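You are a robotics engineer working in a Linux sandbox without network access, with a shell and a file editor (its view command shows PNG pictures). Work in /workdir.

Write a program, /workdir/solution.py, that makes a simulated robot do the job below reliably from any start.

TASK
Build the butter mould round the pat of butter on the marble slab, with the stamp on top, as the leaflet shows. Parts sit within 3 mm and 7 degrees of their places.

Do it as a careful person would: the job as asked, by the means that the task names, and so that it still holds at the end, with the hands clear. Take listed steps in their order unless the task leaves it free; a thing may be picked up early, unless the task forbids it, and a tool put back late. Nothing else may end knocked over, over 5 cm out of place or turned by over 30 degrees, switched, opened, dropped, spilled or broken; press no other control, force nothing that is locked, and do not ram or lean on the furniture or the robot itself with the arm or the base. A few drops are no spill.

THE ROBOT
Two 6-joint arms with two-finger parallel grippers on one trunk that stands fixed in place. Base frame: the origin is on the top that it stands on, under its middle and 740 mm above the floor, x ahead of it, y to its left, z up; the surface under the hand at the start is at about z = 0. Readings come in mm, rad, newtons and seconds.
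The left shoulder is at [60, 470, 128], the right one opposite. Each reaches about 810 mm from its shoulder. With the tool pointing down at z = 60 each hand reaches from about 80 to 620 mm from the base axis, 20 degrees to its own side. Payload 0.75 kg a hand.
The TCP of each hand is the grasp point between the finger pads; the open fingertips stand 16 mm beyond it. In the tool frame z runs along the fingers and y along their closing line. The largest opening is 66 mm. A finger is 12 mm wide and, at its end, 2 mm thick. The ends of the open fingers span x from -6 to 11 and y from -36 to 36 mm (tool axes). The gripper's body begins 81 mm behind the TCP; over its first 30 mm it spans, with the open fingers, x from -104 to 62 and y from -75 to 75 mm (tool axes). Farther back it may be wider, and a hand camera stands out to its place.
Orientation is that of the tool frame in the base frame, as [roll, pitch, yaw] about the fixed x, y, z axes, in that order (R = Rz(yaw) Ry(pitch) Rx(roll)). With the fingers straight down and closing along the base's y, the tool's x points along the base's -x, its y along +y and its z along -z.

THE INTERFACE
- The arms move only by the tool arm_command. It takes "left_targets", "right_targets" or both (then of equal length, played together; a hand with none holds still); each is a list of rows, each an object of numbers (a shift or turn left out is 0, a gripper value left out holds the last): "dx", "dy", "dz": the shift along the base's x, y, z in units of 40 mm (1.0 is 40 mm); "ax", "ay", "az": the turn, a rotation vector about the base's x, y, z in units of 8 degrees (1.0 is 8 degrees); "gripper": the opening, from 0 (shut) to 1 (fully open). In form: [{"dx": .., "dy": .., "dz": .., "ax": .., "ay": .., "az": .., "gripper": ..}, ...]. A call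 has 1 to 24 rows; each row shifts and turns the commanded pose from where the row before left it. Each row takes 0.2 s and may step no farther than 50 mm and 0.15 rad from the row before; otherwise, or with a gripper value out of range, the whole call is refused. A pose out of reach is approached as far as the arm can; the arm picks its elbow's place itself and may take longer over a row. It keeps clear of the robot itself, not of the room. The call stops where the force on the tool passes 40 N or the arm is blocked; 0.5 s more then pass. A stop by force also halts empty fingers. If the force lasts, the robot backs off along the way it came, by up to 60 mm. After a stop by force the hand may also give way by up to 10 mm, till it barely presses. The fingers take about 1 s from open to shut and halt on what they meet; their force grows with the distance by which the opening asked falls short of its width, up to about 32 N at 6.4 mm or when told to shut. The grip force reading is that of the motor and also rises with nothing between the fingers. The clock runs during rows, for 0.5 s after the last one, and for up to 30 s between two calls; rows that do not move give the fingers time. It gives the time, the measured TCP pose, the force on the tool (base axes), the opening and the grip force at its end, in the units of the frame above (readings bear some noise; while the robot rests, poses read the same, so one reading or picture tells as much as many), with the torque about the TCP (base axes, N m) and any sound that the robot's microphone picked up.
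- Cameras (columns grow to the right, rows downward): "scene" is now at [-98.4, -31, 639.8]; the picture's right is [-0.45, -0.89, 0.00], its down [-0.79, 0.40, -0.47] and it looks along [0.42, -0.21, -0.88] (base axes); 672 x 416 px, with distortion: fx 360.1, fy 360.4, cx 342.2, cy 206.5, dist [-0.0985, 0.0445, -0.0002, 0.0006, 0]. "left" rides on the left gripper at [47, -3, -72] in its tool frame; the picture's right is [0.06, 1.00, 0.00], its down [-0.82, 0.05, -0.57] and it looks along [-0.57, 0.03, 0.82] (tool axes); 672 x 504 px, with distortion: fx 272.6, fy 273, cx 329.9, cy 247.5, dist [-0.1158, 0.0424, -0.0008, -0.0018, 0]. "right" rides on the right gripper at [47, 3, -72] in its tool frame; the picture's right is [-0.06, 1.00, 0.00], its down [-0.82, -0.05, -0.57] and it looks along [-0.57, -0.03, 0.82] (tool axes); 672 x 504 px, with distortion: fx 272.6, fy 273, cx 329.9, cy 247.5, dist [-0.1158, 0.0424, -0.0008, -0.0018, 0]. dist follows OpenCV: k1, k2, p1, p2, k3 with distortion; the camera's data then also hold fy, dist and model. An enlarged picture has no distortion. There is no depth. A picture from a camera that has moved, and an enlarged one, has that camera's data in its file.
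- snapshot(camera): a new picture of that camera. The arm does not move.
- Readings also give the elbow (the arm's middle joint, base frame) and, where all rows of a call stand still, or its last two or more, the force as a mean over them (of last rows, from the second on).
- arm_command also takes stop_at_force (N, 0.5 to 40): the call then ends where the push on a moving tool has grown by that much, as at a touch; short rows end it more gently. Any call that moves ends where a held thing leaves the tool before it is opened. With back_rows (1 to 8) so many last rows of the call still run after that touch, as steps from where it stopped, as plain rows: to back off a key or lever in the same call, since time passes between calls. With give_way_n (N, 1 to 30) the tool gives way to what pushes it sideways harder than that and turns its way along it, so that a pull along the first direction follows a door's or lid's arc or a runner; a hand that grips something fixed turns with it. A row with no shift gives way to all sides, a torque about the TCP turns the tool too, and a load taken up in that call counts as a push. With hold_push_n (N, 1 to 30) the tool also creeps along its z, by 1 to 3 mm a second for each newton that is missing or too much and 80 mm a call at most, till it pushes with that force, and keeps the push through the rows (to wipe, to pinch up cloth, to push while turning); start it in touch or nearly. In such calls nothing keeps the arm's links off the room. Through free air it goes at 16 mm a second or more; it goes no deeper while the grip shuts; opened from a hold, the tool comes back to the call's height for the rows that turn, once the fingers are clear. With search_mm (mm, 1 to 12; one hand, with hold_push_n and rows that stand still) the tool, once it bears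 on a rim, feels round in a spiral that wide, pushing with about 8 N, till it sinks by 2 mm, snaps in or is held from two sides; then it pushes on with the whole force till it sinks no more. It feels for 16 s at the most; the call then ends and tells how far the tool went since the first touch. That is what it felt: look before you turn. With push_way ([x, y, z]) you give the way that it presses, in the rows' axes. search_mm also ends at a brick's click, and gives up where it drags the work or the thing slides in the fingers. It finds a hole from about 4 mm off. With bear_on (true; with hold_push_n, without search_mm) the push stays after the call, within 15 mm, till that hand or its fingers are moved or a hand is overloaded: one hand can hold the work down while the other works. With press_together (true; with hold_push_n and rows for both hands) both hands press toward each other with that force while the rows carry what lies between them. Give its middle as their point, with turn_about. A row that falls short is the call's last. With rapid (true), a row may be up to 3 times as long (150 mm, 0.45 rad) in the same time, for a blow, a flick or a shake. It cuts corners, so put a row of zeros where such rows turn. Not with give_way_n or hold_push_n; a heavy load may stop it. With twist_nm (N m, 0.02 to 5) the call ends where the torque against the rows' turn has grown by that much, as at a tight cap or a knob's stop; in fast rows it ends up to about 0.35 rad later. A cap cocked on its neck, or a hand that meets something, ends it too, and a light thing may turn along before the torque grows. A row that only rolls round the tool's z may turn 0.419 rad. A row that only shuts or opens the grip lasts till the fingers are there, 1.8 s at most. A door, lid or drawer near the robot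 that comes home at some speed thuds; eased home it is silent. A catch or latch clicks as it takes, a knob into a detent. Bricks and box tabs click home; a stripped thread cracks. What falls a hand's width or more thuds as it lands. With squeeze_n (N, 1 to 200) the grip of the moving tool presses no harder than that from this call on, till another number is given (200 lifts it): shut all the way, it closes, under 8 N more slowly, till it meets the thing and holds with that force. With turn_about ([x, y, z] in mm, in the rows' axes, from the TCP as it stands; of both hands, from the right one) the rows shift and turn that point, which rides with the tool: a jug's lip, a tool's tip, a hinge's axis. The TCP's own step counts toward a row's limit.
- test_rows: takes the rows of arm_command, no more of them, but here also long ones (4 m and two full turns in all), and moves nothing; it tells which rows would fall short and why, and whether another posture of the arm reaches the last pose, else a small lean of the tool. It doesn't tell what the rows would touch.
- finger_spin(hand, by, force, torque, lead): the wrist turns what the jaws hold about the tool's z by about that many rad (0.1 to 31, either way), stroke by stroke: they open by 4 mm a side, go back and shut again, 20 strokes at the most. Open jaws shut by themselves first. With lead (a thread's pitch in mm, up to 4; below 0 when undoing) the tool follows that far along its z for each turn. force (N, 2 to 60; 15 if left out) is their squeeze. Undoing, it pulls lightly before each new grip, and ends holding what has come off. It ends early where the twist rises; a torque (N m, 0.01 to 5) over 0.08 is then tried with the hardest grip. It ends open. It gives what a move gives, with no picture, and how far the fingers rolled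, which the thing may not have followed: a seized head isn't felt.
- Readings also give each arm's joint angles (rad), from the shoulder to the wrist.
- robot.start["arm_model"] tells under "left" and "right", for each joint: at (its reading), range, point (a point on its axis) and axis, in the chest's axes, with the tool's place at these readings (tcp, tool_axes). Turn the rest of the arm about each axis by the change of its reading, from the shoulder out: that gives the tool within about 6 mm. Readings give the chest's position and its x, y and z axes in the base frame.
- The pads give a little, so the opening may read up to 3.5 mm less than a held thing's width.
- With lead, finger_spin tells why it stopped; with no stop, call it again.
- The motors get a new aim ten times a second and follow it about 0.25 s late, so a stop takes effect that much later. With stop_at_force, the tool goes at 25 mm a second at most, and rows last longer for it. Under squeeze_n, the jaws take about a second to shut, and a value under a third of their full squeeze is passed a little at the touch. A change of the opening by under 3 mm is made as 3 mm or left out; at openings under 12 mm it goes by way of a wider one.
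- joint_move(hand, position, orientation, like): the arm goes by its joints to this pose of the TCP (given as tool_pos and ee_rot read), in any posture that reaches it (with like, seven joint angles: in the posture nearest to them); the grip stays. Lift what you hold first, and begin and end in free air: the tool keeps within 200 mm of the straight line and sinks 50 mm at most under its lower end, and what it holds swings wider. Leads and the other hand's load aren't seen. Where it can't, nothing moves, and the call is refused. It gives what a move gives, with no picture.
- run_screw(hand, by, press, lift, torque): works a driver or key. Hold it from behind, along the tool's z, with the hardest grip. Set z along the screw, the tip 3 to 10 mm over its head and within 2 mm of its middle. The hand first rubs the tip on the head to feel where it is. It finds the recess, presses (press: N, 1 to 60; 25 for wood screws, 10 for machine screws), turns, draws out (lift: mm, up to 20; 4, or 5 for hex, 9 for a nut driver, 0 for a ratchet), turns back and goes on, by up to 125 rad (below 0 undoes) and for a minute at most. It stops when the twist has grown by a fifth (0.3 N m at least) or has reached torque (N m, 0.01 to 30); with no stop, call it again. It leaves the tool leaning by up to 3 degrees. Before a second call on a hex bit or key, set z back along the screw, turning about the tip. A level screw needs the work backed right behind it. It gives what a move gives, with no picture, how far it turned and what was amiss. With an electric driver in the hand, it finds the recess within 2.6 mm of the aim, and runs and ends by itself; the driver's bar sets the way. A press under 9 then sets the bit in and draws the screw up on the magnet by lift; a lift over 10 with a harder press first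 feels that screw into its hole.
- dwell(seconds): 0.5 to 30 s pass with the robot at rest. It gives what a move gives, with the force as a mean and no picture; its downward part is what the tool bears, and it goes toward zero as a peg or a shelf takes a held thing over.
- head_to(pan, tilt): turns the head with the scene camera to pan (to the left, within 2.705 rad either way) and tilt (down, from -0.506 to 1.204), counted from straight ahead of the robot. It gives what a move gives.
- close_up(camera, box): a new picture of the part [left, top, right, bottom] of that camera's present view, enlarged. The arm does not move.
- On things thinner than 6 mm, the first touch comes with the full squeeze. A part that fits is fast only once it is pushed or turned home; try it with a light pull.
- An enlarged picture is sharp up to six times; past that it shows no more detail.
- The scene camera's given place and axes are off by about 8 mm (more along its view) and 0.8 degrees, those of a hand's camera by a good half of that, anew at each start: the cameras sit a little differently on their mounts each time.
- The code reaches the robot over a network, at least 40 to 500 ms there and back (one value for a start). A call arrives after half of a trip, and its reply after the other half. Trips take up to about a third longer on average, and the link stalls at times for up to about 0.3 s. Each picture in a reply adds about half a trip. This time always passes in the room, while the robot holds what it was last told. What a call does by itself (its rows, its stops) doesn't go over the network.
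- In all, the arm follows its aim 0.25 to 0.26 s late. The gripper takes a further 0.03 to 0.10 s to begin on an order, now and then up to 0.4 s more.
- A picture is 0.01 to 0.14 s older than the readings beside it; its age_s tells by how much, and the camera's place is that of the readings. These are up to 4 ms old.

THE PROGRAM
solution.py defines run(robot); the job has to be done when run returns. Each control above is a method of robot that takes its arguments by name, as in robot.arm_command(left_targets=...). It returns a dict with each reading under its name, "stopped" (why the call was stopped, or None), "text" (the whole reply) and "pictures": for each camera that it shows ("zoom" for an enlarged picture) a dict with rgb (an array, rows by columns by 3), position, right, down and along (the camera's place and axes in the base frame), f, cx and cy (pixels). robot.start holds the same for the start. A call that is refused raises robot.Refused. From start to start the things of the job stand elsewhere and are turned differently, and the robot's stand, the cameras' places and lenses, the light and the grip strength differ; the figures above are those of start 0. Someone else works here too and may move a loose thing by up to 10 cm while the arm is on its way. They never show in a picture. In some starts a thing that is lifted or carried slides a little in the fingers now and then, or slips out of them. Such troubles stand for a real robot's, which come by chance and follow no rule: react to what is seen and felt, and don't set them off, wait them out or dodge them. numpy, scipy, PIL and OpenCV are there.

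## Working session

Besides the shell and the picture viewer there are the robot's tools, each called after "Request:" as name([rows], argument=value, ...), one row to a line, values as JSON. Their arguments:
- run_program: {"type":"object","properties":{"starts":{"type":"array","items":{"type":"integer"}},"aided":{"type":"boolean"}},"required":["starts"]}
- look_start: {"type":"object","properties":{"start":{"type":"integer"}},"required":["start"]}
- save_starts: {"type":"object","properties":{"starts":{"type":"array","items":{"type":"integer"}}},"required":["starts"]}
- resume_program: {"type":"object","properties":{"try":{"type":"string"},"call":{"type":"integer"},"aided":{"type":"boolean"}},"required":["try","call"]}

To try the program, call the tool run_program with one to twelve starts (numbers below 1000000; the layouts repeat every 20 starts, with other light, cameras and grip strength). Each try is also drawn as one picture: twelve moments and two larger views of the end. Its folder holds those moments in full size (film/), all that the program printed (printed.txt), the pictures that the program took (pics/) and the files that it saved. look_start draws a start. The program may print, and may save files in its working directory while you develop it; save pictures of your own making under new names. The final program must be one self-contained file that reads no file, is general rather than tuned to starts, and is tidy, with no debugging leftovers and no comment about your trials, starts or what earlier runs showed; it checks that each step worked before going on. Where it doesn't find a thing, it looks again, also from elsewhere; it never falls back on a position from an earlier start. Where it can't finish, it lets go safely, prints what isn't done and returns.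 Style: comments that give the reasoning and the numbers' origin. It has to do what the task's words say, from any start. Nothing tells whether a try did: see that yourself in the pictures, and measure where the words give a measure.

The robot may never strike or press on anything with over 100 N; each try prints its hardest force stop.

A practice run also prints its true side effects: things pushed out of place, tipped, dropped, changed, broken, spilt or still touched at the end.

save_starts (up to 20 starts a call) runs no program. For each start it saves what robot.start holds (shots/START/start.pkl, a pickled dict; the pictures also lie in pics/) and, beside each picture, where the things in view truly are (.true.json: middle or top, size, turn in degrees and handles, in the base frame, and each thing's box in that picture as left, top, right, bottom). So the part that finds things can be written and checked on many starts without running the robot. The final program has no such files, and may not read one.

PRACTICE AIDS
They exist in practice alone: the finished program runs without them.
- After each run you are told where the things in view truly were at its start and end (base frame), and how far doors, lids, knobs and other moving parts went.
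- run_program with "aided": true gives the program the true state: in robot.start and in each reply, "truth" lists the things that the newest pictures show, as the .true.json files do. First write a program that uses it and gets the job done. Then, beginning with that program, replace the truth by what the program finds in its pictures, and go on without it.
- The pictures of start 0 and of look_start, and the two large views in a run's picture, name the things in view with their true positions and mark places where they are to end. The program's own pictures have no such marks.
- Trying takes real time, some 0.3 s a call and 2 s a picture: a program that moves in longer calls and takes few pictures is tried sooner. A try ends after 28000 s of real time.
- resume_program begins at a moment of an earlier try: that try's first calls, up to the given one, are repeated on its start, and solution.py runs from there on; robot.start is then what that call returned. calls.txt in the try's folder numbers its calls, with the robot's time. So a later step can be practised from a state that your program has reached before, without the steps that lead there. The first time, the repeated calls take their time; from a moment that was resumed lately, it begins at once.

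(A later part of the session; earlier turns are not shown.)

View /workdir/runs/018_start8/film.png

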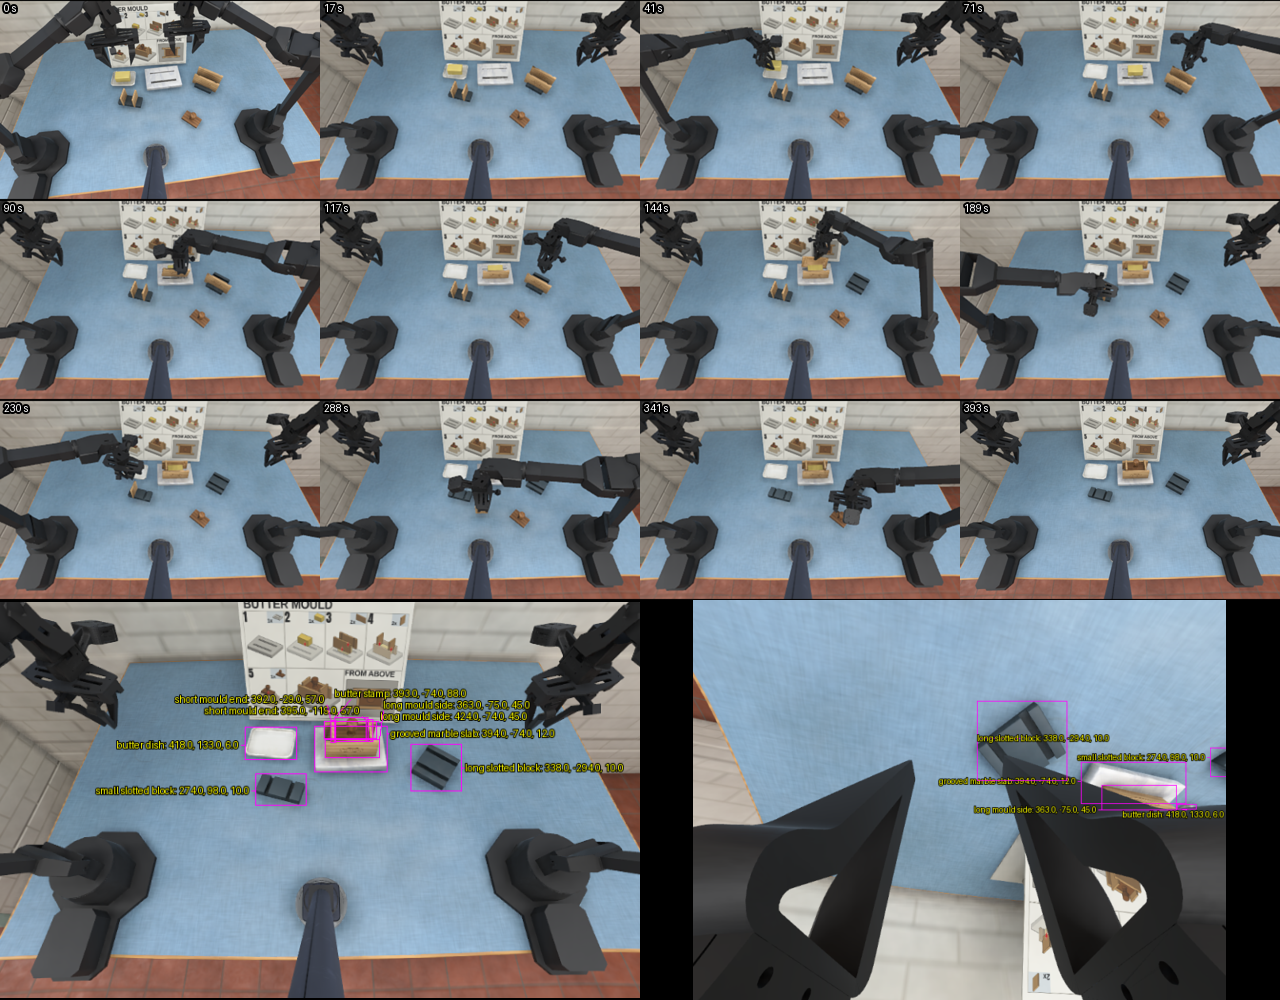

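```bash
cd /workdir; ls; wc -l dev/*.py solution.py; cat solution.py; cat dev/a_geom.py dev/b_shapes.py
```

```text
dev
pics
runs
shots
solution.py
start0
   68 dev/a_geom.py
  161 dev/b_shapes.py
  292 dev/c_fit.py
   63 dev/calib.py
   44 dev/d_kin.py
   34 dev/dbg.py
   28 dev/devbug.py
  111 dev/e_find.py
  191 dev/f_arm.py
  250 dev/g_world.py
  177 dev/h_plan.py
  367 dev/i_job.py
    8 dev/mont.py
   29 dev/rec.py
   38 dev/xlib.py
   18 solution.py
 1879 total
import sys; sys.path.insert(0,'/workdir/dev')
from i_job import *
from rec import Rec
import time
def run(robot):
    t0=time.time()
    robot=DEBUG.robot=Rec(robot); j=Job(robot); w=j.world
    j.prepare()
    for k in range(4):
        try:
            if k: j.recover()
            j.work()
            for a in w.arms: j.park(a)
            w.survey()
            print('to do',j.to_do())
            break
        except Setback as e: print('SETBACK',robot.n,e); DEBUG.say('SETBACK',e)
    print(time.time()-t0)
import itertools
from collections import namedtuple

import cv2
import numpy as np
from scipy.ndimage import gaussian_filter1d
from scipy.spatial import ConvexHull
from scipy.spatial.transform import Rotation

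# ======================================================================
# Poses: 4 x 4 matrices, in mm and rad
# ======================================================================
DEG = np.pi / 180


def pose(shift=(0, 0, 0), turn=(0, 0, 0)):
    """A pose from a place and a rotation vector."""
    T = np.eye(4)
    T[:3, :3] = Rotation.from_rotvec(turn).as_matrix()
    T[:3, 3] = shift
    return T


def flat(x, y, z=0.0, yaw=0.0):
    return pose((x, y, z), (0, 0, yaw))


def inv(T):
    out = np.eye(4)
    out[:3, :3] = T[:3, :3].T
    out[:3, 3] = -T[:3, :3].T @ T[:3, 3]
    return out


def apply(T, points):
    return np.asarray(points, float) @ T[:3, :3].T + T[:3, 3]


def turn_of(T):
    return Rotation.from_matrix(T[:3, :3]).as_rotvec()


def yaw_of(T):
    return np.arctan2(T[1, 0], T[0, 0])


def offset(A, B):
    """B as seen from A: shift and rotation vector, in A's axes."""
    D = inv(A) @ B
    return np.r_[D[:3, 3], turn_of(D)]


def raised(T, dz):
    return flat(0, 0, dz) @ T


def blend(A, B, s):
    """The pose a fraction s along the straight way from A to B."""
    d = offset(A, B)
    return A @ pose(d[:3] * s, d[3:] * s)


def unit(v):
    return v / np.maximum(np.linalg.norm(v, axis=-1, keepdims=True), 1e-9)


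def wrap(angle):
    return (angle + np.pi) % (2 * np.pi) - np.pi
from a_geom import *
# ======================================================================
# The shapes of the things and of the hand
# ======================================================================
# Each material's tint (see tint()) less the table's, so that a camera's cast and brightness cancel.
TABLE, MARBLE, GROOVE, WOOD, STAMP, BUTTER, BLOCK, ROBOT, DISH, PAPER = range(10)
TINTS = np.array([(0, 0, 0), (0.18, 0.115, 0.10), (0.19, 0.13, -0.22), (0.39, 0.44, -0.05), (0.48, 0.45, -0.15),
                  (0.27, 0.61, 0.06), (0.08, 0.075, -0.26), (0.15, 0.10, -0.36), (0.19, 0.15, 0.03),
                  (0.20, 0.17, 0.03)])


class Solid:
    """A convex piece of a shape: it hides what lies behind it, and the hand must keep off it."""

    def __init__(self, corners, colour):
        self.corners = np.array(corners, float)
        self.colour = colour
        hull = ConvexHull(self.corners)
        self.planes = np.unique(hull.equations.round(6), axis=0)
        # Points at most 7 mm apart along its edges, which are where two unlike faces meet.
        ridges = {tuple(sorted(np.delete(hull.simplices[f], k))) for f, row in enumerate(hull.neighbors)
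                  for k, g in enumerate(row) if not np.allclose(hull.equations[f], hull.equations[g], atol=1e-6)}
        self.wire = np.vstack([np.linspace(a, b, int(np.linalg.norm(b - a) / 7) + 2)
                               for a, b in self.corners[sorted(ridges)]])


def box(xs, ys, zs, colour):
    return Solid(list(itertools.product(xs, ys, zs)), colour)


def prism(rings, colour, sides=12):
    """A round solid about z through the given (radius, height) rings."""
    a = np.arange(sides) * 2 * np.pi / sides
    return Solid([(r * np.cos(t), r * np.sin(t), z) for r, z in rings for t in a], colour)


def edge(a, b, n1, n2, radius=0.0, marked=False):
    """A straight edge from a to b between faces with outward normals n1 and n2.

    It is rounded by radius.  A plain edge shows only as an outline; a marked one divides two
    colours and so shows from everywhere.
    """
    return np.r_[a, b, n1, n2, radius, marked]


def box_edges(xs, ys, zs, radius):
    limits, eye, out = np.array([xs, ys, zs], float), np.eye(3), []
    for k in range(3):
        i, j = (k + 1) % 3, (k + 2) % 3
        for si, sj in itertools.product((0, 1), repeat=2):
            corner = limits[i, si] * eye[i] + limits[j, sj] * eye[j]
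            out.append(edge(corner + (limits[k, 0] + radius + 0.5) * eye[k],
                            corner + (limits[k, 1] - radius - 0.5) * eye[k],
                            (2 * si - 1) * eye[i], (2 * sj - 1) * eye[j], radius))
    return out


class Shape:
    def __init__(self, solids, edges=(), colour=ROBOT):
        self.solids, self.colour = solids, colour
        self.edges = np.array(edges, float).reshape(-1, 14)
        self.corners = np.vstack([s.corners for s in solids])
        self.planes = np.vstack([s.planes for s in solids])
        self.firsts = np.cumsum([0] + [len(s.planes) for s in solids[:-1]])
        self.wire = np.unique(np.vstack([s.wire for s in solids]).round(3), axis=0)
        self.middle = (self.corners.min(0) + self.corners.max(0)) / 2
        self.radius = np.linalg.norm(self.corners - self.middle, axis=1).max()


def span(length):
    return -length / 2, length / 2


def plain_shape(size, radius, colour):
    limits = span(size[0]), span(size[1]), (0, size[2])
    return Shape([box(*limits, colour)], box_edges(*limits, radius), colour)


def slab_shape(length=180, width=130, top=24, radius=3.0, g_len=130, g_wide=11.6, g_y=30.5):
    solids = [box(span(length), span(width), (0, top), MARBLE)]
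    # The lower edges fade into their shadow, and a groove's outer wall may gleam: leave those out.
    edges = [e for e in box_edges(span(length), span(width), (0, top), radius) if e[5] > 0]
    x = g_len / 2
    for y in (-g_y, g_y):
        solids.append(box((-x, x), (y - g_wide / 2, y + g_wide / 2), (top - 0.3, top + 0.02), GROOVE))
        for s in (-1, 1):
            rim = y + s * g_wide / 2
            edges.append(edge((1 - x, rim, top), (x - 1, rim, top), (0, 0, 1), (0, -s, 0), 0, s * y < 0))
            edges.append(edge((s * x, y - 4.5, top), (s * x, y + 4.5, top), (0, 0, 1), (-s, 0, 0), 0, True))
    return Shape(solids, edges, MARBLE)


def side_shape(length=128, thick=11, top=62, radius=1.0, n_x=45, n_wide=11.6, n_deep=4):
    """The notches are in the +y face."""
    xs, ys, zs = span(length), span(thick), (0, top)
    floor, a, b = thick / 2 - n_deep, n_x - n_wide / 2, n_x + n_wide / 2
    solids = [box(xs, (ys[0], floor), zs, WOOD)]
    solids += [box(part, (floor, ys[1]), zs, WOOD) for part in ((xs[0], -b), (-a, a), (b, xs[1]))]
    return Shape(solids, box_edges(xs, ys, zs, radius), WOOD)


def stamp_shape(length=80, width=48, plate=12, radius=1.5, knob=13.5, neck=7.5, chin=36, top=56, crown=4.0):
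    limits = span(length), span(width), (0, plate)
    solids = [box(*limits, STAMP), prism([(neck, plate), (neck, chin)], STAMP),
              prism([(knob - 3, chin), (knob, chin + 3), (knob, top - crown), (knob - crown, top)], STAMP)]
    edges = box_edges(*limits, radius)
    for angle in np.arange(0, 360, 24) * DEG:       # the knob's rounded rim, in short straight pieces
        out, along = pose(turn=(0, 0, angle))[:3, :2].T
        middle = knob * out + (0, 0, top)
        edges.append(edge(middle - 2 * along, middle + 2 * along, out, (0, 0, 1), crown))
    return Shape(solids, edges, STAMP)


def finger_shape(side, near=8.25, far=-1.42, tip=15.6, y_in=-0.1, y_out=2.45,
                 knee_x=20.2, knee_y=23.8, root_x=-26.7, root_y=6.4):
    """One finger, from the middle of its own side of the opening; side is the sign of its y."""
    m = np.array([1, side, 1])
    blade = [(x, y, tip) for x in (far, near) for y in (y_in, y_out)]
    blade += [(knee_x, 5.2, -40), (knee_x, knee_y, -40), (root_x, root_y, -60), (root_x, 28, -60)]
    solids = [Solid(np.array(blade) * m, ROBOT),
              box((-26, 25), (5 * side, 29 * side), (-81, -44), ROBOT)]
    edges = []
    for a, b, out in (((near, y_out, tip), (knee_x, knee_y, -40), (1, 1, 0.6)),
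                      ((far, y_in, tip), (root_x, root_y, -60), (-0.2, -1, 0)),
                      ((near, y_in, tip), (far, y_in, tip), (0, -1, 0))):
        a, b = np.array(a) * m, np.array(b) * m
        edges.append(edge(a + 0.06 * (b - a), a + 0.8 * (b - a), unit(np.array(out) * m), unit(np.array(out) * m), 0, True))
    return Shape(solids, edges, ROBOT)


def palm_shape():
    return Shape([box((-28, 30), span(146), (-112, -72), ROBOT),
                  box((-38, 36), span(64), (-225, -112), ROBOT),
                  box((34, 62), span(22), (-92, -68), ROBOT),
                  box((-104, -52), span(46), (-125, -76), ROBOT),
                  box((-56, -28), span(30), (-128, -104), ROBOT)])


def post_shape():
    """The robot's own mast: a foot at the origin, and a pole that leans back to the head."""
    pole = [(x + dx, dy, z) for x, z in ((-4, 95), (-140, 560)) for dx in span(36) for dy in span(36)]
    return Shape([prism([(47, 0), (47, 45)], ROBOT), box(span(58), span(58), (45, 105), ROBOT), Solid(pole, ROBOT)])


def leaflet_shape():
    """A card 420 x 300 mm that leans back on its prop; its face looks along -y."""
    corners = [(x, y, z) for x in span(420) for y, z in ((-96.5, 0), (96.5, 0), (44.5, 265))]
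    edges = [edge((-205, -96.5, 0), (205, -96.5, 0), (0, -0.88, 0.47), (0, -1, 0), 0, True)]
    edges += [edge((s * 210, -94, 5), (s * 210, -49.5, 88), (0, -0.88, 0.47), (s, 0, 0), 0, True) for s in (-1, 1)]
    return Shape([Solid(corners, PAPER)], edges, PAPER)


SLAB, SIDE, STAMP_SHAPE = slab_shape(), side_shape(), stamp_shape()
END = plain_shape((8, 56.4, 66), 1.0, WOOD)
PAT = plain_shape((75.8, 44.9, 35.9), 4.0, BUTTER)
SIDE_BLOCK, END_BLOCK = plain_shape((90, 100, 20), 2.0, BLOCK), plain_shape((110, 50, 20), 2.0, BLOCK)
DISH_SHAPE = Shape([box(span(125), span(95), (0, 4), DISH)]
                   + [box((s * 57, s * 62.5), span(80), (0, 12), DISH) for s in (-1, 1)]
                   + [box(span(110), (s * 42, s * 47.5), (0, 12), DISH) for s in (-1, 1)])
PALM, POST, LEAFLET = palm_shape(), post_shape(), leaflet_shape()
FINGERS = {side: finger_shape(side) for side in (-1, 1)}
```

```bash
cd /workdir; cat dev/c_fit.py dev/d_kin.py
```

```text
from b_shapes import *
# ======================================================================
# Measuring poses: the edges of the shapes are fitted to the pictures
# ======================================================================


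class Body:
    """Something rigid at the pose T.  With a parent it rides on that, at the pose 'mount' in it."""

    def __init__(self, name, shape=None, T=None, parent=None, mount=None):
        self.name, self.shape, self.parent, self.mount = name, shape, parent, mount
        self.T = np.eye(4) if T is None else T

    @property
    def place(self):
        return self.T if self.parent is None else self.parent.place @ self.mount

    @property
    def root(self):
        return self if self.parent is None else self.parent.root


class View:
    """One picture, and the body that stands for its camera (x right, y down, z along)."""

    def __init__(self, picture, camera):
        self.camera = camera
        self.rgb = np.asarray(picture["rgb"], np.float32)
        self.focal = np.array([picture["f"], picture.get("fy", picture["f"])], float)
        self.centre = np.array([picture["cx"], picture["cy"]], float)
        self.dist = np.array(picture.get("dist", np.zeros(5)), float)

    def project(self, points):
        p = apply(inv(self.camera.place), points)
        xy = p[..., :2] / np.maximum(p[..., 2:], 1.0)
        x, y = np.clip(xy[..., 0], -3, 3), np.clip(xy[..., 1], -3, 3)
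        k1, k2, p1, p2, k3 = self.dist
        r2 = x * x + y * y
        k = 1 + r2 * (k1 + r2 * (k2 + r2 * k3))
        bent = np.stack([x * k + 2 * p1 * x * y + p2 * (r2 + 2 * x * x),
                         y * k + p1 * (r2 + 2 * y * y) + 2 * p2 * x * y], -1)
        return bent * self.focal + self.centre

    def rays(self, pixels):
        K = np.array([[self.focal[0], 0, self.centre[0]], [0, self.focal[1], self.centre[1]], [0, 0, 1]])
        xy = cv2.undistortPoints(np.asarray(pixels, float).reshape(-1, 1, 2), K, self.dist)[:, 0]
        return unit(np.c_[xy, np.ones(len(xy))] @ self.camera.place[:3, :3].T)

    def on_level(self, pixels, z):
        """Where the rays through these pixels meet the level z."""
        eye, d = self.camera.place[:3, 3], self.rays(pixels)
        return eye + d * ((z - eye[2]) / np.minimum(d[:, 2], -0.02))[:, None]

    def inside(self, pixels, margin=0):
        size = np.array(self.rgb.shape[1::-1]) - 1
        return np.all((pixels >= margin) & (pixels <= size - margin), -1)

    def colours(self, pixels):
        pixels = np.asarray(pixels, np.float32)
        return cv2.remap(self.rgb, pixels[..., 0], pixels[..., 1], cv2.INTER_LINEAR,
                         borderMode=cv2.BORDER_REPLICATE)


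def tint(rgb):
    """Two colour ratios and, with less weight because shade changes it, the brightness; all as logs."""
    v = np.log(np.maximum(rgb, 0) + 6.0)
    return np.stack([v[..., 0] - v[..., 1], v[..., 1] - v[..., 2], 0.3 * v[..., 1]], -1)


def cast(eye, rays, bodies):
    """What each ray meets first: its distance, its colour, and which body (-1: the table)."""
    depth = np.where(rays[:, 2] < -1e-3, -eye[2] / np.minimum(rays[:, 2], -1e-3), 1e5)
    colour, who = np.full(len(rays), TABLE), np.full(len(rays), -1)
    for k, body in enumerate(bodies):
        shape, back = body.shape, inv(body.place)
        o, d = apply(back, eye), rays @ back[:3, :3].T
        near = np.flatnonzero(np.linalg.norm(np.cross(d, shape.middle - o), axis=1) < shape.radius)
        if not len(near):
            continue
        slope = d[near] @ shape.planes[:, :3].T
        slope[np.abs(slope) < 1e-9] = 1e-9
        t = -(shape.planes[:, :3] @ o + shape.planes[:, 3]) / slope
        enter = np.maximum.reduceat(np.where(slope < 0, t, -1e9), shape.firsts, axis=1)
        leave = np.minimum.reduceat(np.where(slope > 0, t, 1e9), shape.firsts, axis=1)
        enter[(enter > leave) | (enter < 8)] = 1e9      # a camera doesn't see its own housing
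        hit = enter.min(1) < depth[near]
        depth[near[hit]], who[near[hit]] = enter.min(1)[hit], k
        colour[near[hit]] = np.array([s.colour for s in shape.solids])[enter.argmin(1)[hit]]
    return depth, colour, who


def outline_points(shape, eye, which, along):
    """Where the edges 'which' appear from the eye (in the shape's frame), and their outward way."""
    E = shape.edges[which]
    a, b, n1, n2, radius = E[:, :3], E[:, 3:6], E[:, 6:9], E[:, 9:12], E[:, 12:13]
    core = a + (b - a) * along[:, None] - radius * (n1 + n2)
    way = unit(b - a)
    out = unit(np.cross(way, core - eye))
    marked = E[:, 13] > 0
    # Outward is away from the solid; on a marked edge it is where the second face looks.
    out *= np.sign(np.sum(out * np.where(marked[:, None], n2, n1 + n2), 1))[:, None]
    point = core + radius * out
    faces = (np.sum(n1 * (eye - point), 1) > 0).astype(int) + (np.sum(n2 * (eye - point), 1) > 0)
    return point, way, out, marked | (faces == 1)


def expected_edges(view, body, bodies, spacing=7.0):
    """Points on the body's edges that should show in this view, and the change of tint across each."""
    shape, T, eye = body.shape, body.place, view.camera.place[:3, 3]
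    which, along = [], []
    for k, e in enumerate(shape.edges):
        marks = np.linspace(0, 1, 17)
        px = view.project(apply(T, e[:3] + np.outer(marks, e[3:6] - e[:3])))
        run = np.r_[0, np.cumsum(np.minimum(np.linalg.norm(np.diff(px, axis=0), axis=1), 80))]
        n = int(np.clip(run[-1] / spacing, 2, 60))
        along.append(np.interp((np.arange(n) + 0.5) / n * run[-1], run, marks))
        which.append(np.full(n, k))
    if not which:
        return None
    which, along = np.concatenate(which), np.concatenate(along)
    local, way, out, shows = outline_points(shape, apply(inv(T), eye), which, along)
    point, way, out = apply(T, local), way @ T[:3, :3].T, out @ T[:3, :3].T
    px = view.project(point)
    ahead = (point - eye) @ view.camera.place[:3, 2]
    keep = shows & view.inside(px, 5) & (ahead > 15)
    keep &= np.abs(np.sum(way * unit(point - eye), 1)) < 0.96       # not seen end-on
    if not keep.any():
        return None
    which, local, point, way, out, px, ahead = (v[keep] for v in (which, local, point, way, out, px, ahead))
    # One ray just inside the edge and one just outside tell what hides it and what lies behind it.
    mm_per_px = ahead / view.focal[0]
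    reach = (0.45 * shape.edges[which, 12] + np.maximum(0.6, 2 * mm_per_px))[:, None]
    depth, colour, who = (v.reshape(2, -1) for v in cast(
        eye, unit(np.vstack([point - reach * out, point + reach * out]) - eye), bodies))
    own = np.linalg.norm(point - eye, axis=1)
    change = TINTS[colour[1]] - TINTS[colour[0]]
    keep = (who[0] == bodies.index(body)) & (colour[0] == shape.colour) & (depth[1] > own - 3 - 2 * reach[:, 0])
    keep &= (np.linalg.norm(change, axis=1) > 0.13) & ((colour[1] != ROBOT) | (shape.colour == ROBOT))
    if shape.colour == STAMP:       # among the boards its plate is in shade, and their edges would pass for its own
        keep &= (local[:, 2] > 20) | ~np.isin(colour[1], (WOOD, BUTTER))
    if not keep.any():
        return None
    tangent = unit(view.project(point + 0.3 * way) - px)
    normal = tangent[:, ::-1] * (1, -1)
    normal *= np.sign(np.sum(normal * (view.project(point + 0.3 * out) - px), 1))[:, None]
    crack = (colour[1] != TABLE) & (shape.colour == WOOD)      # may border on a dark gap in the mould
    found = dict(which=which, local=local, px=px, normal=normal, change=change, crack=crack, scale=mm_per_px)
    return {name: v[keep] for name, v in found.items()}


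def find_edges(view, marks, reach):
    """Look across each expected edge, up to reach px, for the expected change of tint.

    Gives how far off it lies (px, outward) and whether there is one.
    """
    n, margin = len(marks["px"]), 6
    steps = np.arange(-int(reach.max()) - margin, int(reach.max()) + margin + 1)
    line = marks["px"][:, None] + steps[None, :, None] * marks["normal"][:, None]
    tangent = marks["normal"][:, None, ::-1] * (1, -1)
    profile = sum(view.colours(line + s * tangent) for s in (-2.4, -1.2, 0, 1.2, 2.4)) / 5
    slope = np.linalg.norm(gaussian_filter1d(profile, 0.9, axis=1, order=1), axis=2)
    tints = tint(gaussian_filter1d(profile, 0.7, axis=1))
    change = np.roll(tints, -3, 1) - np.roll(tints, 3, 1)
    crack = marks["crack"][:, None] & (change[..., 2] < -0.22)
    # Where the two colours differ enough, the far side may also lie in shade, down to a third of its light.
    coloured = np.linalg.norm(marks["change"][:, :2], axis=1, keepdims=True) > 0.15
    change[..., 2] -= coloured * np.clip(change[..., 2] - marks["change"][:, 2:], -0.35, 0)
    size = np.linalg.norm(marks["change"], axis=1)[:, None]
    match = np.sum(change * marks["change"][:, None], 2) / size
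    agree = match / np.maximum(np.linalg.norm(change, axis=2), 1e-6)
    peak = (slope >= np.roll(slope, 1, 1)) & (slope > np.roll(slope, -1, 1)) & (slope > 2.5)
    peak &= (np.abs(steps) <= reach[:, None]) & view.inside(line, 2)
    likeness = np.where((match > 0.35 * size) & (agree > 0.6), np.minimum(match / size, 1.2) * agree ** 2, 0)
    score = peak * np.maximum(likeness, 0.4 * crack) * np.sqrt(slope) * np.exp(-0.5 * (steps / reach[:, None]) ** 2)
    at = np.clip(score.argmax(1), 1, len(steps) - 2)
    before, top, after = (slope[np.arange(n), at + k] for k in (-1, 0, 1))
    fine = 0.5 * (before - after) / np.minimum(before - 2 * top + after, -1e-6)
    return steps[at] + np.clip(fine, -0.5, 0.5), score.max(1) > 0


class Tie:
    """What is known beforehand: 'body' lies at T (in 'base', if given), give or take shift and turn.

    The leeway counts along the axes of the frame 'about' of the body (its own if left out).
    """

    def __init__(self, body, T, shift, turn, base=None, about=None):
        self.body, self.T, self.base = body, T.copy(), base
        self.about = np.eye(4) if about is None else about
        self.leeway = np.r_[np.ones(3) * shift, np.ones(3) * turn * DEG]

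    def error(self):
        wanted = self.T if self.base is None else self.base.place @ self.T
        return offset(wanted @ self.about, self.body.place @ self.about) / self.leeway


def twist_map(T):
    """How a small step of a frame (in its own axes) shows in the frame that lies at T in it."""
    R, t = T[:3, :3].T, T[:3, 3]
    return np.block([[R, R @ np.cross(np.eye(3), t).T], [np.zeros((3, 3)), R]])


class Fit:
    """Least squares over the poses of all tied bodies, from the edges of 'targets' in the views."""

    EDGE_MM, EDGE_PX = 0.08, 0.3        # scatter of one edge point: the shape's, and the picture's

    def __init__(self, views, targets, bodies, ties):
        self.views, self.targets, self.bodies, self.ties = views, targets, bodies, ties
        self.free = list(dict.fromkeys(t.body for t in ties))
        self.size = 6 * len(self.free)
        self.seen = []

    def columns(self, body):
        k = self.free.index(body)
        return slice(6 * k, 6 * k + 6)

    def tie_terms(self):
        H, g = np.zeros((self.size, self.size)), np.zeros(self.size)
        for tie in self.ties:
            J = np.zeros((6, self.size))
            J[:, self.columns(tie.body)] = twist_map(tie.about)
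            if tie.base is not None and tie.base.root in self.free:
                root = tie.base.root
                J[:, self.columns(root)] -= twist_map(inv(root.T) @ tie.body.T @ tie.about)
            J /= tie.leeway[:, None]
            H += J.T @ J
            g -= J.T @ tie.error()
        return H, g

    def edge_terms(self, view, body, marks):
        """How far each expected edge point now lies from where it was expected, and its derivatives."""
        point = apply(body.place, marks["local"])
        px = view.project(point)
        grad = np.stack([np.sum((view.project(point + 0.05 * e) - px) * marks["normal"], 1) / 0.05
                         for e in np.eye(3)], 1)
        J = np.zeros((len(px), self.size))
        for root, sign in ((body.root, 1), (view.camera.root, -1)):
            if root in self.free:
                local = grad @ root.T[:3, :3]
                J[:, self.columns(root)] += sign * np.c_[local, np.cross(apply(inv(root.T), point), local)]
        return np.sum((px - marks["px"]) * marks["normal"], 1), J

    def solve(self, rounds=(60, 30, 14, 7, 4, 3)):
        """Each round looks for the edges anew, at most so many px away, and refits."""
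        doubt = np.linalg.inv(self.tie_terms()[0])
        for limit in rounds:
            self.seen = []
            for view, body in itertools.product(self.views, self.targets):
                marks = expected_edges(view, body, self.bodies)
                if marks is not None:
                    J = self.edge_terms(view, body, marks)[1]
                    spread = np.sqrt(np.maximum(np.sum(J @ doubt * J, 1), 0))
                    marks["reach"] = np.clip(2.5 * spread + 2, 3, limit)
                    marks["off"], marks["found"] = find_edges(view, marks, marks["reach"])
                    self.seen.append((view, body, marks))
            for strict in (0.6, 0.35, 0.2, 0.12):       # stray points count less and less
                H, g = self.tie_terms()
                for view, body, marks in self.seen:
                    moved, J = self.edge_terms(view, body, marks)
                    marks["left"] = marks["off"] - moved
                    sigma = np.hypot(self.EDGE_PX, self.EDGE_MM / marks["scale"])
                    width = np.maximum(1.5 * sigma, strict * marks["reach"])
                    # Points on one edge share their errors, so a long edge counts as about 8 points.
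                    share = np.minimum(1, 8 / np.bincount(marks["which"])[marks["which"]])
                    w = share * marks["found"] / (1 + (marks["left"] / width) ** 2) ** 2 * (1.5 / width) ** 2
                    H += J.T * w @ J
                    g += J.T @ (w * marks["left"])
                step = np.linalg.solve(H, g)
                for body in self.free:
                    d = step[self.columns(body)]
                    body.T = body.T @ pose(d[:3], d[3:])
        self.doubt = np.linalg.inv(H)
        return self

    def support(self, body, view=None, slack=0.35):
        """How many of the body's expected edge points lie within slack mm, and how many were expected."""
        good = total = 0
        for v, b, marks in self.seen:
            if b is body and view in (None, v):
                close = np.abs(marks["left"]) < np.maximum(1.2, slack / marks["scale"])
                good, total = good + np.sum(marks["found"] & close), total + len(close)
        return int(good), total

    def shows(self, body, share=0.5, slack=0.5, view=None):
        good, total = self.support(body, view, slack)
        return good >= max(10, share * total)

    def misses(self, body, share=0.35, view=None):
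        """The body should be well in view, but isn't where it was."""
        good, total = self.support(body, view, 0.7)
        return total >= 25 and good < share * total
from c_fit import *
# ======================================================================
# The arm's joints
# ======================================================================
ALONG_X = pose(turn=(0, -np.pi / 2, 0)) @ np.diag([-1.0, 1, -1, 1])     # the tool, stretched out along +x


def turn_about(axis, angle):
    c, s, T = np.cos(angle), np.sin(angle), np.eye(4)
    i, j = (axis + 1) % 3, (axis + 2) % 3
    T[i, i], T[i, j], T[j, i], T[j, j] = c, -s, s, c
    return T


class Joints:
    """Waist, upper arm (from upright), elbow (from straight), and the roll, pitch and roll of the wrist."""

    def __init__(self, model, chest):
        points = np.array(model["point"], float)
        self.shoulder = points[1] + chest
        self.upper = np.linalg.norm(points[3] - points[1])
        self.fore = np.linalg.norm(points[5] - points[3])
        self.hand = np.linalg.norm(np.array(model["tcp"]) - points[5])

    def frames(self, q):
        """The poses of the elbow, the wrist and the tool."""
        T = flat(*self.shoulder) @ turn_about(2, q[0]) @ turn_about(1, q[1] - np.pi / 2)
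        elbow = T @ flat(self.upper, 0) @ turn_about(1, q[2])
        wrist = elbow @ flat(self.fore, 0) @ turn_about(0, q[3]) @ turn_about(1, q[4]) @ turn_about(0, q[5])
        return elbow, wrist, wrist @ flat(self.hand, 0) @ ALONG_X

    def tool(self, q):
        return self.frames(q)[2]

    def solve(self, T):
        """The joint angles for a tool pose, elbow up; the elbow comes out straight if it is too far."""
        d = T[:3, 3] - self.hand * T[:3, 2] - self.shoulder
        far = np.linalg.norm(d)
        bend = min(1.0, (far ** 2 - self.upper ** 2 - self.fore ** 2) / (2 * self.upper * self.fore))
        waist, elbow = np.arctan2(d[1], d[0]), np.arccos(bend)
        upper = np.arccos(d[2] / far) - np.arctan2(self.fore * np.sin(elbow), self.upper + self.fore * bend)
        W = (turn_about(2, waist) @ turn_about(1, upper + elbow - np.pi / 2)).T @ T @ ALONG_X.T
        return np.array([waist, upper, elbow, np.arctan2(W[1, 0], -W[2, 0]), np.arccos(np.clip(W[0, 0], -1, 1)),
                         np.arctan2(W[0, 1], W[0, 2])])
```

```bash
cd /workdir; cat dev/e_find.py dev/f_arm.py
```

```text
from d_kin import *
# ======================================================================
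# Finding things in a whole picture
# ======================================================================
BLUE, PALE, DARK, BROWN, YELLOW = range(5)
FAMILY = np.array([BLUE, PALE, DARK, BROWN, BROWN, YELLOW, DARK, DARK, PALE, PALE])     # of each material
WORK_AREA = np.array([(-120, -480), (640, 480)])        # x and y, from and to: all that the arms reach


def colour_families(view):
    """One mask for each family of colours.  The table is the bluest large area and gives the reference."""
    tints = tint(cv2.GaussianBlur(view.rgb, (0, 0), 0.6))
    warmth = tints[..., 0] + tints[..., 1]
    tints = tints - np.median(tints[warmth < np.percentile(warmth, 15)], 0)
    shades = np.vstack([TINTS, (0.0, 0.0, -0.13), (0.46, 0.55, -0.25)])       # and table and wood in shadow
    family = np.r_[FAMILY, BLUE, BROWN][np.linalg.norm(tints[:, :, None] - shades, axis=3).argmin(2)]
    return [(family == k).astype(np.float32) for k in range(5)]


def pattern(view, pieces, T):
    """The picture that a group of (shape, pose) pieces at T would make: its corner, and its families."""
    eye = view.camera.place[:3, 3]
    order = sorted(pieces[1:], key=lambda p: -np.linalg.norm(apply(T @ p[1], p[0].middle) - eye))
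    hulls = [(view.project(apply(T @ at, s.corners)), FAMILY[s.colour])
             for shape, at in pieces[:1] + order for s in shape.solids]
    everything = np.vstack([h for h, _ in hulls])
    corner = np.floor(everything.min(0)).astype(int) - 5
    canvas = np.full((np.ceil(everything.max(0)).astype(int) + 6 - corner)[::-1], 255, np.uint8)
    for points, family in hulls:
        hull = cv2.convexHull(np.round((points - corner - 0.5) * 16).astype(np.int32))
        cv2.fillConvexPoly(canvas, hull, int(family), cv2.LINE_8, 4)
    return corner, canvas


def match_around(view, masks, pieces, family, spot, yaws, radius):
    """The best (score, pose) for each yaw within radius px of a spot on the table; 1 is a perfect match.

    Matching colours count for a pose, and the main family running on beyond the outline against it.
    """
    pad, out = 400, []
    centre = view.project([*spot, 0])
    for yaw in yaws:
        corner, canvas = pattern(view, pieces, flat(*spot, 0, yaw))
        ring = (cv2.dilate(np.uint8(canvas != 255), np.ones((7, 7))) > 0) & (canvas == 255)
        (x, y), (h, w) = corner + pad - radius, canvas.shape
        if min(x, y) < 0 or y + h + 2 * radius > masks[0].shape[0] or x + w + 2 * radius > masks[0].shape[1]:
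            continue
        families, score = [k for k in np.unique(canvas) if k != 255], 0
        for k in families:
            weight = (canvas == k) / np.sum(canvas == k)
            weight = weight * (1 if len(families) == 1 else 0.7 if k == family else 0.3 / (len(families) - 1))
            if k == family and BLUE not in families:
                weight = weight - 0.6 * ring / ring.sum()
            score = score + cv2.matchTemplate(masks[k][y:y + h + 2 * radius, x:x + w + 2 * radius],
                                              weight.astype(np.float32), cv2.TM_CCORR)
        _, best, _, at = cv2.minMaxLoc(score)
        out.append((best, flat(*view.on_level([centre + np.array(at) - radius], 0)[0], yaw)))
    return out


def candidates(view, masks, pieces, family, yaws, keep=4):
    """The likeliest poses on the table of a group of pieces, best first, as (score, pose)."""
    area = min(np.sum(pattern(view, pieces, flat(300, 0, 0, yaw))[1] == family) for yaw in (0, np.pi / 2))
    # Seeds: a grid of spots round which there is enough of the right colour.
    window = int(1.5 * np.sqrt(area)) + 24
    amount = cv2.boxFilter(masks[family], -1, (window, window), normalize=False)
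    spots = np.array(list(itertools.product(*(np.arange(a, b, 70) for a, b in WORK_AREA.T))), float)
    height = np.mean([apply(at, shape.middle)[2] for shape, at in pieces])
    px = view.project(np.c_[spots, np.full(len(spots), height)])
    padded = [np.pad(m, 400) for m in masks]
    found = []
    for spot, p in zip(spots, px):
        if view.inside(p) and amount[int(p[1]), int(p[0])] > 0.25 * area:
            radius = int(42 * view.focal[0] / np.linalg.norm(np.r_[spot, 0] - view.camera.place[:3, 3]))
            found += sorted(match_around(view, padded, pieces, family, spot, yaws, radius), key=lambda c: -c[0])[:2]
    best = []
    for _, T in sorted(found, key=lambda c: -c[0]):
        if len(best) < keep and all(np.linalg.norm(offset(T, other) * (1, 1, 1, 0, 0, 60)) > 30 for _, other in best):
            finer = yaw_of(T) + np.arange(-8, 9, 2) * DEG
            best.append(max(match_around(view, padded, pieces, family, T[:2, 3], finer, 8) or [(0, T)],
                            key=lambda c: c[0]))
    return sorted(best, key=lambda c: -c[0])


def align(view, hand, things, riding, step=6, reach=16):
    """Turn the hand about its camera till the things' colours fall on those of its picture.

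    This takes out the errors that are too large for the edges; 'riding' is what moves with the hand.
    """
    h, w = (n // step for n in view.rgb.shape[:2])
    grid = np.stack(np.meshgrid(np.arange(-reach, w + reach), np.arange(-reach, h + reach)), -1)
    pixels, eye, start = (grid + 0.5) * step - 0.5, view.camera.place[:3, 3], hand.T
    own = (cast(eye, view.rays(pixels), riding)[2] >= 0).reshape(grid.shape[:2])[reach:-reach, reach:-reach]
    free = 1 - cv2.dilate(np.uint8(own), np.ones((3, 3)))
    masks = [cv2.resize(m, (w, h), interpolation=cv2.INTER_AREA) * free for m in colour_families(view)]
    about, tried = view.camera.mount, []
    for roll in np.array([0, -3, 3, -6, 6]) * DEG:
        hand.T = start @ about @ flat(0, 0, 0, roll) @ inv(about)
        family = FAMILY[cast(eye, view.rays(pixels), things)[1]].reshape(grid.shape[:2])
        score = sum(cv2.matchTemplate(np.float32(family == k), masks[k], cv2.TM_CCORR) for k in range(5))
        _, best, _, at = cv2.minMaxLoc(score)
        right, down = (np.array(at) - reach) * step / view.focal
        tried.append((best, hand.T @ about @ pose(turn=(-0.85 * down, 0.85 * right, 0)) @ inv(about)))
    hand.T = max(tried, key=lambda t: t[0])[1]


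HALF_TURN, FULL_TURN = np.arange(0, 180, 10) * DEG, np.arange(0, 360, 10) * DEG
# The leaflet is known by the foot of its card, with table before and beside it.
LEAFLET_FOOT = Shape([box(span(450), (-112, -60), (0, 0.1), TABLE),
                      Solid([(x, y, z + dz) for x in span(420) for y, z in ((-96.5, 0), (-80.5, 30)) for dz in (0, 0.1)],
                            PAPER)])
from e_find import *
# ======================================================================
# Moving an arm
# ======================================================================
DOWN = np.diag([-1.0, 1, -1, 1])        # fingers down, the camera behind them on the -x side
FULL_OPENING = 66.0
# The ranges of the robot's arm model in the angles of Joints, less about 6 degrees for the errors of
# the readings.  The elbow stays 28 degrees short of straight, and the wrist off its straight pose.
LOWEST = np.array([-2.9, -1.4, 0.49, -2.0, 0.3, -2.85])
HIGHEST = np.array([2.9, 1.32, 2.75, 2.0, 2.09, 2.85])
# Turning a joint back costs a jump of the command by twice its play: not worth it for less than this.
WORTH_TURNING = np.array([1.0, 4.0, 1.5, 2.0, 2.0, 2.5]) / 1000
LIMB = Shape([box((0, 300), span(70), span(76), ROBOT)])


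class Setback(Exception):
    """A step didn't go as meant; the job looks at the table again and goes on from what it finds."""


def camera_pose(picture):
    T = pose(picture["position"])
    T[:3, :3] = Rotation.from_matrix(np.c_[picture["right"], picture["down"], picture["along"]]).as_matrix()
    return T


class Arm:
    """An arm, with what has been learnt of its errors.

    skew: offsets of the six joints and of the shoulder's place, between readings and pictures.
    sag, play: a joint rests at its command + sag - play * (the way it last went).
    """

    def __init__(self, robot, name):
        self.robot, self.name = robot, name
        self.joints = Joints(robot.start["arm_model"][name], np.array(robot.start["chest position"]))
        self.skew = np.zeros(9)
        self.skew_doubt = np.diag(np.r_[np.array([1, 1, 1, 2.5, 2.5, 2.5]) * DEG, 10, 10, 3] ** 2)
        self.lag = np.c_[np.zeros(6), np.array([2.5, 13, 4, 3, 4, 2.5]) / 1000]       # sag and play
        self.lag_doubt = np.array([np.diag([0.03, 0.3 * p]) ** 2 for p in self.lag[:, 1]])
        self.way = np.zeros(6)
        self.hand = Body(name + " hand", PALM)
        self.fingers = [Body(name + " finger", FINGERS[s], parent=self.hand) for s in (-1, 1)]
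        self.limbs = [Body(name + " limb", LIMB) for _ in range(2)]
        self.bodies = [self.hand] + self.fingers + self.limbs
        self.load, self.seen = None, False
        self.take(robot.start)
        mount = inv(self.read) @ camera_pose(robot.start["pictures"][name])
        self.camera = Body(name + " camera", parent=self.hand, mount=mount)
        self.command, self.wanted, self.last_seen = self.read, self.hand.T, self.q

    def true_pose(self, q):
        return flat(*self.skew[6:]) @ self.joints.tool(q + self.skew[:6])

    def angles(self, T):
        """The readings at which the hand truly is at T."""
        return self.joints.solve(flat(*-self.skew[6:]) @ T) - self.skew[:6]

    def reaches(self, T):
        q = self.angles(T)
        return bool(np.all((q > LOWEST) & (q < HIGHEST)) and q[2] + self.skew[2] > 0.3)

    def take(self, reply):
        """Bring the model of the arm, and of what it holds, up to these readings."""
        self.read = pose(reply[self.name + "_tool_pos"])
        self.read[:3, :3] = Rotation.from_euler("xyz", reply[self.name + "_ee_rot"]).as_matrix()
        self.q, self.width = self.joints.solve(self.read), reply[self.name + "_width"]
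        before, self.hand.T = self.hand.T, self.true_pose(self.q)
        if self.load is not None:
            self.load.T = self.hand.T @ inv(before) @ self.load.T
        for side, finger in zip((-1, 1), self.fingers):
            finger.mount = flat(0, side * self.width / 2)
        elbow = self.joints.frames(self.q)[0]
        self.limbs[0].T = elbow @ turn_about(1, -self.q[2]) @ flat(-self.joints.upper, 0)
        self.limbs[1].T = elbow

    def skew_slopes(self):
        """How the hand's pose depends on the skew, which gets less sure the farther the arm has gone."""
        gone = min(1.0, 0.06 + np.linalg.norm(self.q - self.last_seen))
        doubt = self.skew_doubt + np.diag(np.r_[np.full(6, 0.007), np.full(3, 1.5)] ** 2) * gone
        T = self.true_pose(self.q)
        J = [offset(T, self.true_pose(self.q + 1e-4 * e)) / 1e-4 for e in np.eye(6)]
        return np.c_[np.array(J).T, np.vstack([T[:3, :3].T, np.zeros((3, 3))])], doubt

    def tie(self, slack=1.0):
        """Where the readings put the hand; most of the doubt is a turn about the wrist."""
        J, doubt = self.skew_slopes()
        wrist = flat(0, 0, -self.joints.hand)
        spread = 1.5 * slack * np.sqrt(np.diag(twist_map(wrist) @ J @ doubt @ J.T @ twist_map(wrist).T))
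        return Tie(self.hand, self.true_pose(self.q), spread[:3], spread[3:] / DEG, about=wrist)

    def learn(self, noise):
        """Take in the hand's pose as pictures have just shown it, with this covariance (a Kalman step)."""
        J, doubt = self.skew_slopes()
        gain = doubt @ J.T @ np.linalg.inv(J @ doubt @ J.T + noise)
        self.skew_doubt = doubt - gain @ J @ doubt
        # The fit has weighed the readings already, so the skew takes up the whole difference.
        gain = doubt @ J.T @ np.linalg.inv(J @ doubt @ J.T)
        for _ in range(3):
            self.skew = self.skew + gain @ offset(self.true_pose(self.q), self.hand.T)
        self.last_seen, self.seen = self.q, True

    def learn_lag(self, before, command, travel):
        """Take in where each joint has come to rest against its command (a Kalman step for each).

        The sag wanders as the command travels (mm), most in the elbow, and changes with the posture.
        """
        wander = np.array([2, 2.5, 4, 1.5, 3, 2]) / 1000 * min(1, 0.4 + travel / 60)
        self.lag_doubt[:, 0, 0] += wander ** 2 + 0.012 ** 2 * min(np.linalg.norm(self.q - before), 1) ** 2
        for j in range(6):
            h = np.array([1, -self.way[j]])
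            miss = self.q[j] - command[j] - h @ self.lag[j]
            # A joint that stood still tells something only if it should have moved.
            if (self.q[j] - before[j]) * self.way[j] > 0.001 or miss * self.way[j] < 0:
                gain = self.lag_doubt[j] @ h / (h @ self.lag_doubt[j] @ h + 0.002 ** 2)
                self.lag[j] += gain * miss
                self.lag_doubt[j] -= np.outer(gain, h @ self.lag_doubt[j])
        self.lag[:, 1] = np.clip(self.lag[:, 1], 0.001, 0.03)

    def rows_to(self, T):
        """The rows, each within the robot's limits, that take the command on to T."""
        step = np.r_[T[:3, 3] - self.command[:3, 3], turn_of(T @ inv(self.command))]
        n = int(max(np.linalg.norm(step[:3]) / 48, np.linalg.norm(step[3:]) / 0.145)) + 1
        self.command = T
        values = step / n / np.repeat((40, 8 * DEG), 3)
        return [dict(zip(("dx", "dy", "dz", "ax", "ay", "az"), map(float, values)))] * n

    def send(self, rows, **options):
        for first in range(0, len(rows), 24):
            reply = self.robot.arm_command(**{self.name + "_targets": rows[first:first + 24]}, **options)
            self.take(reply)
            trouble = reply["stopped"] or next((key for key in reply if "out of reach" in key), None)
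            if self.load is not None and self.width < 3:
                trouble = trouble or "its fingers are empty"
            if trouble:
                # The robot now commands the pose that it has got to.
                self.command, self.wanted = self.read, self.hand.T
                self.lag[:, 0], self.lag_doubt[:, 0, 0] = 0, 0.02 ** 2
                raise Setback(f"the {self.name} arm stopped: {trouble}")

    def follow(self, path, touching=False, rest=0):
        """Go through a list of joint readings, one a row, the first being where the way starts.

        Each joint's command leads by its play, so that it arrives in spite of its friction.
        """
        rows, before, turned, travel = [], self.q, path[0].copy(), 0
        for k, q in enumerate(path[1:], 1):
            ahead = path[min(k + 3, len(path) - 1)]
            moves = ((ahead - turned) * self.way > 0) | (np.abs(ahead - turned) > WORTH_TURNING)
            self.way[moves], turned[moves] = np.sign(ahead - turned)[moves], ahead[moves]
            command = q - self.lag[:, 0] + self.lag[:, 1] * self.way
            T = self.joints.tool(command)
            travel += np.linalg.norm((T - self.command)[:3, 3])
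            rows += self.rows_to(T)
        self.send(rows + [{}] * rest)
        self.wanted = self.true_pose(path[-1])
        if not touching:
            self.learn_lag(before, command, travel)

    def move(self, T, speed=40.0, touching=False):
        """Take the hand straight to T at up to this speed (mm/s); it ends slowly, as that scatters less.

        In touch with something the way starts at the last aim, so that the push is kept.
        """
        start = self.wanted if touching else self.hand.T
        step = offset(start, T)
        length = max(np.linalg.norm(step[:3]), 200 * np.linalg.norm(step[3:]), 0.01)
        left = [0.0]
        while left[-1] < length:
            left.append(left[-1] + min(0.2 * speed, 0.5 + 0.8 * left[-1]))
        path = [self.angles(blend(T, start, d / left[-1])) for d in reversed(left)]
        self.follow(path if touching else [self.q] + path[1:], touching)

    def swing(self, stations):
        """Go by the joints through the given readings, starting and ending softly."""
        marks = np.array([self.q] + list(stations))
        fine = np.vstack([np.linspace(a, b, 20, endpoint=False) for a, b in zip(marks, marks[1:])] + [marks[-1]])
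        tools = [self.joints.tool(q) for q in fine]
        steps = np.array([offset(a, b) for a, b in zip(tools, tools[1:])])
        # A row takes 0.2 s: at most 200 mm/s and 0.65 rad/s.
        effort = np.r_[0, np.cumsum(np.maximum(np.linalg.norm(steps[:, :3], axis=1) / 40,
                                               np.linalg.norm(steps[:, 3:], axis=1) / 0.13) + 1e-6)]
        pace = np.r_[0.2, 0.5, 0.8, np.ones(max(0, int(np.ceil(effort[-1] - 3)))), 0.7, 0.45, 0.25, 0.1]
        at = np.r_[0, np.cumsum(pace)] / pace.sum() * effort[-1]
        self.follow(list(np.array([np.interp(at, effort, fine[:, j]) for j in range(6)]).T), rest=1)

    def grip(self, opening, **options):
        """Set the fingers.  The joints' commands first go to where they rest, so that the hand doesn't spring."""
        rest = self.joints.tool(self.q - self.lag[:, 0])
        rows = self.rows_to(rest) + [{}, {"gripper": float(np.clip(opening / FULL_OPENING, 0, 1))}, {}]
        self.way, self.wanted = np.zeros(6), self.hand.T
        self.send(rows, **options)
```

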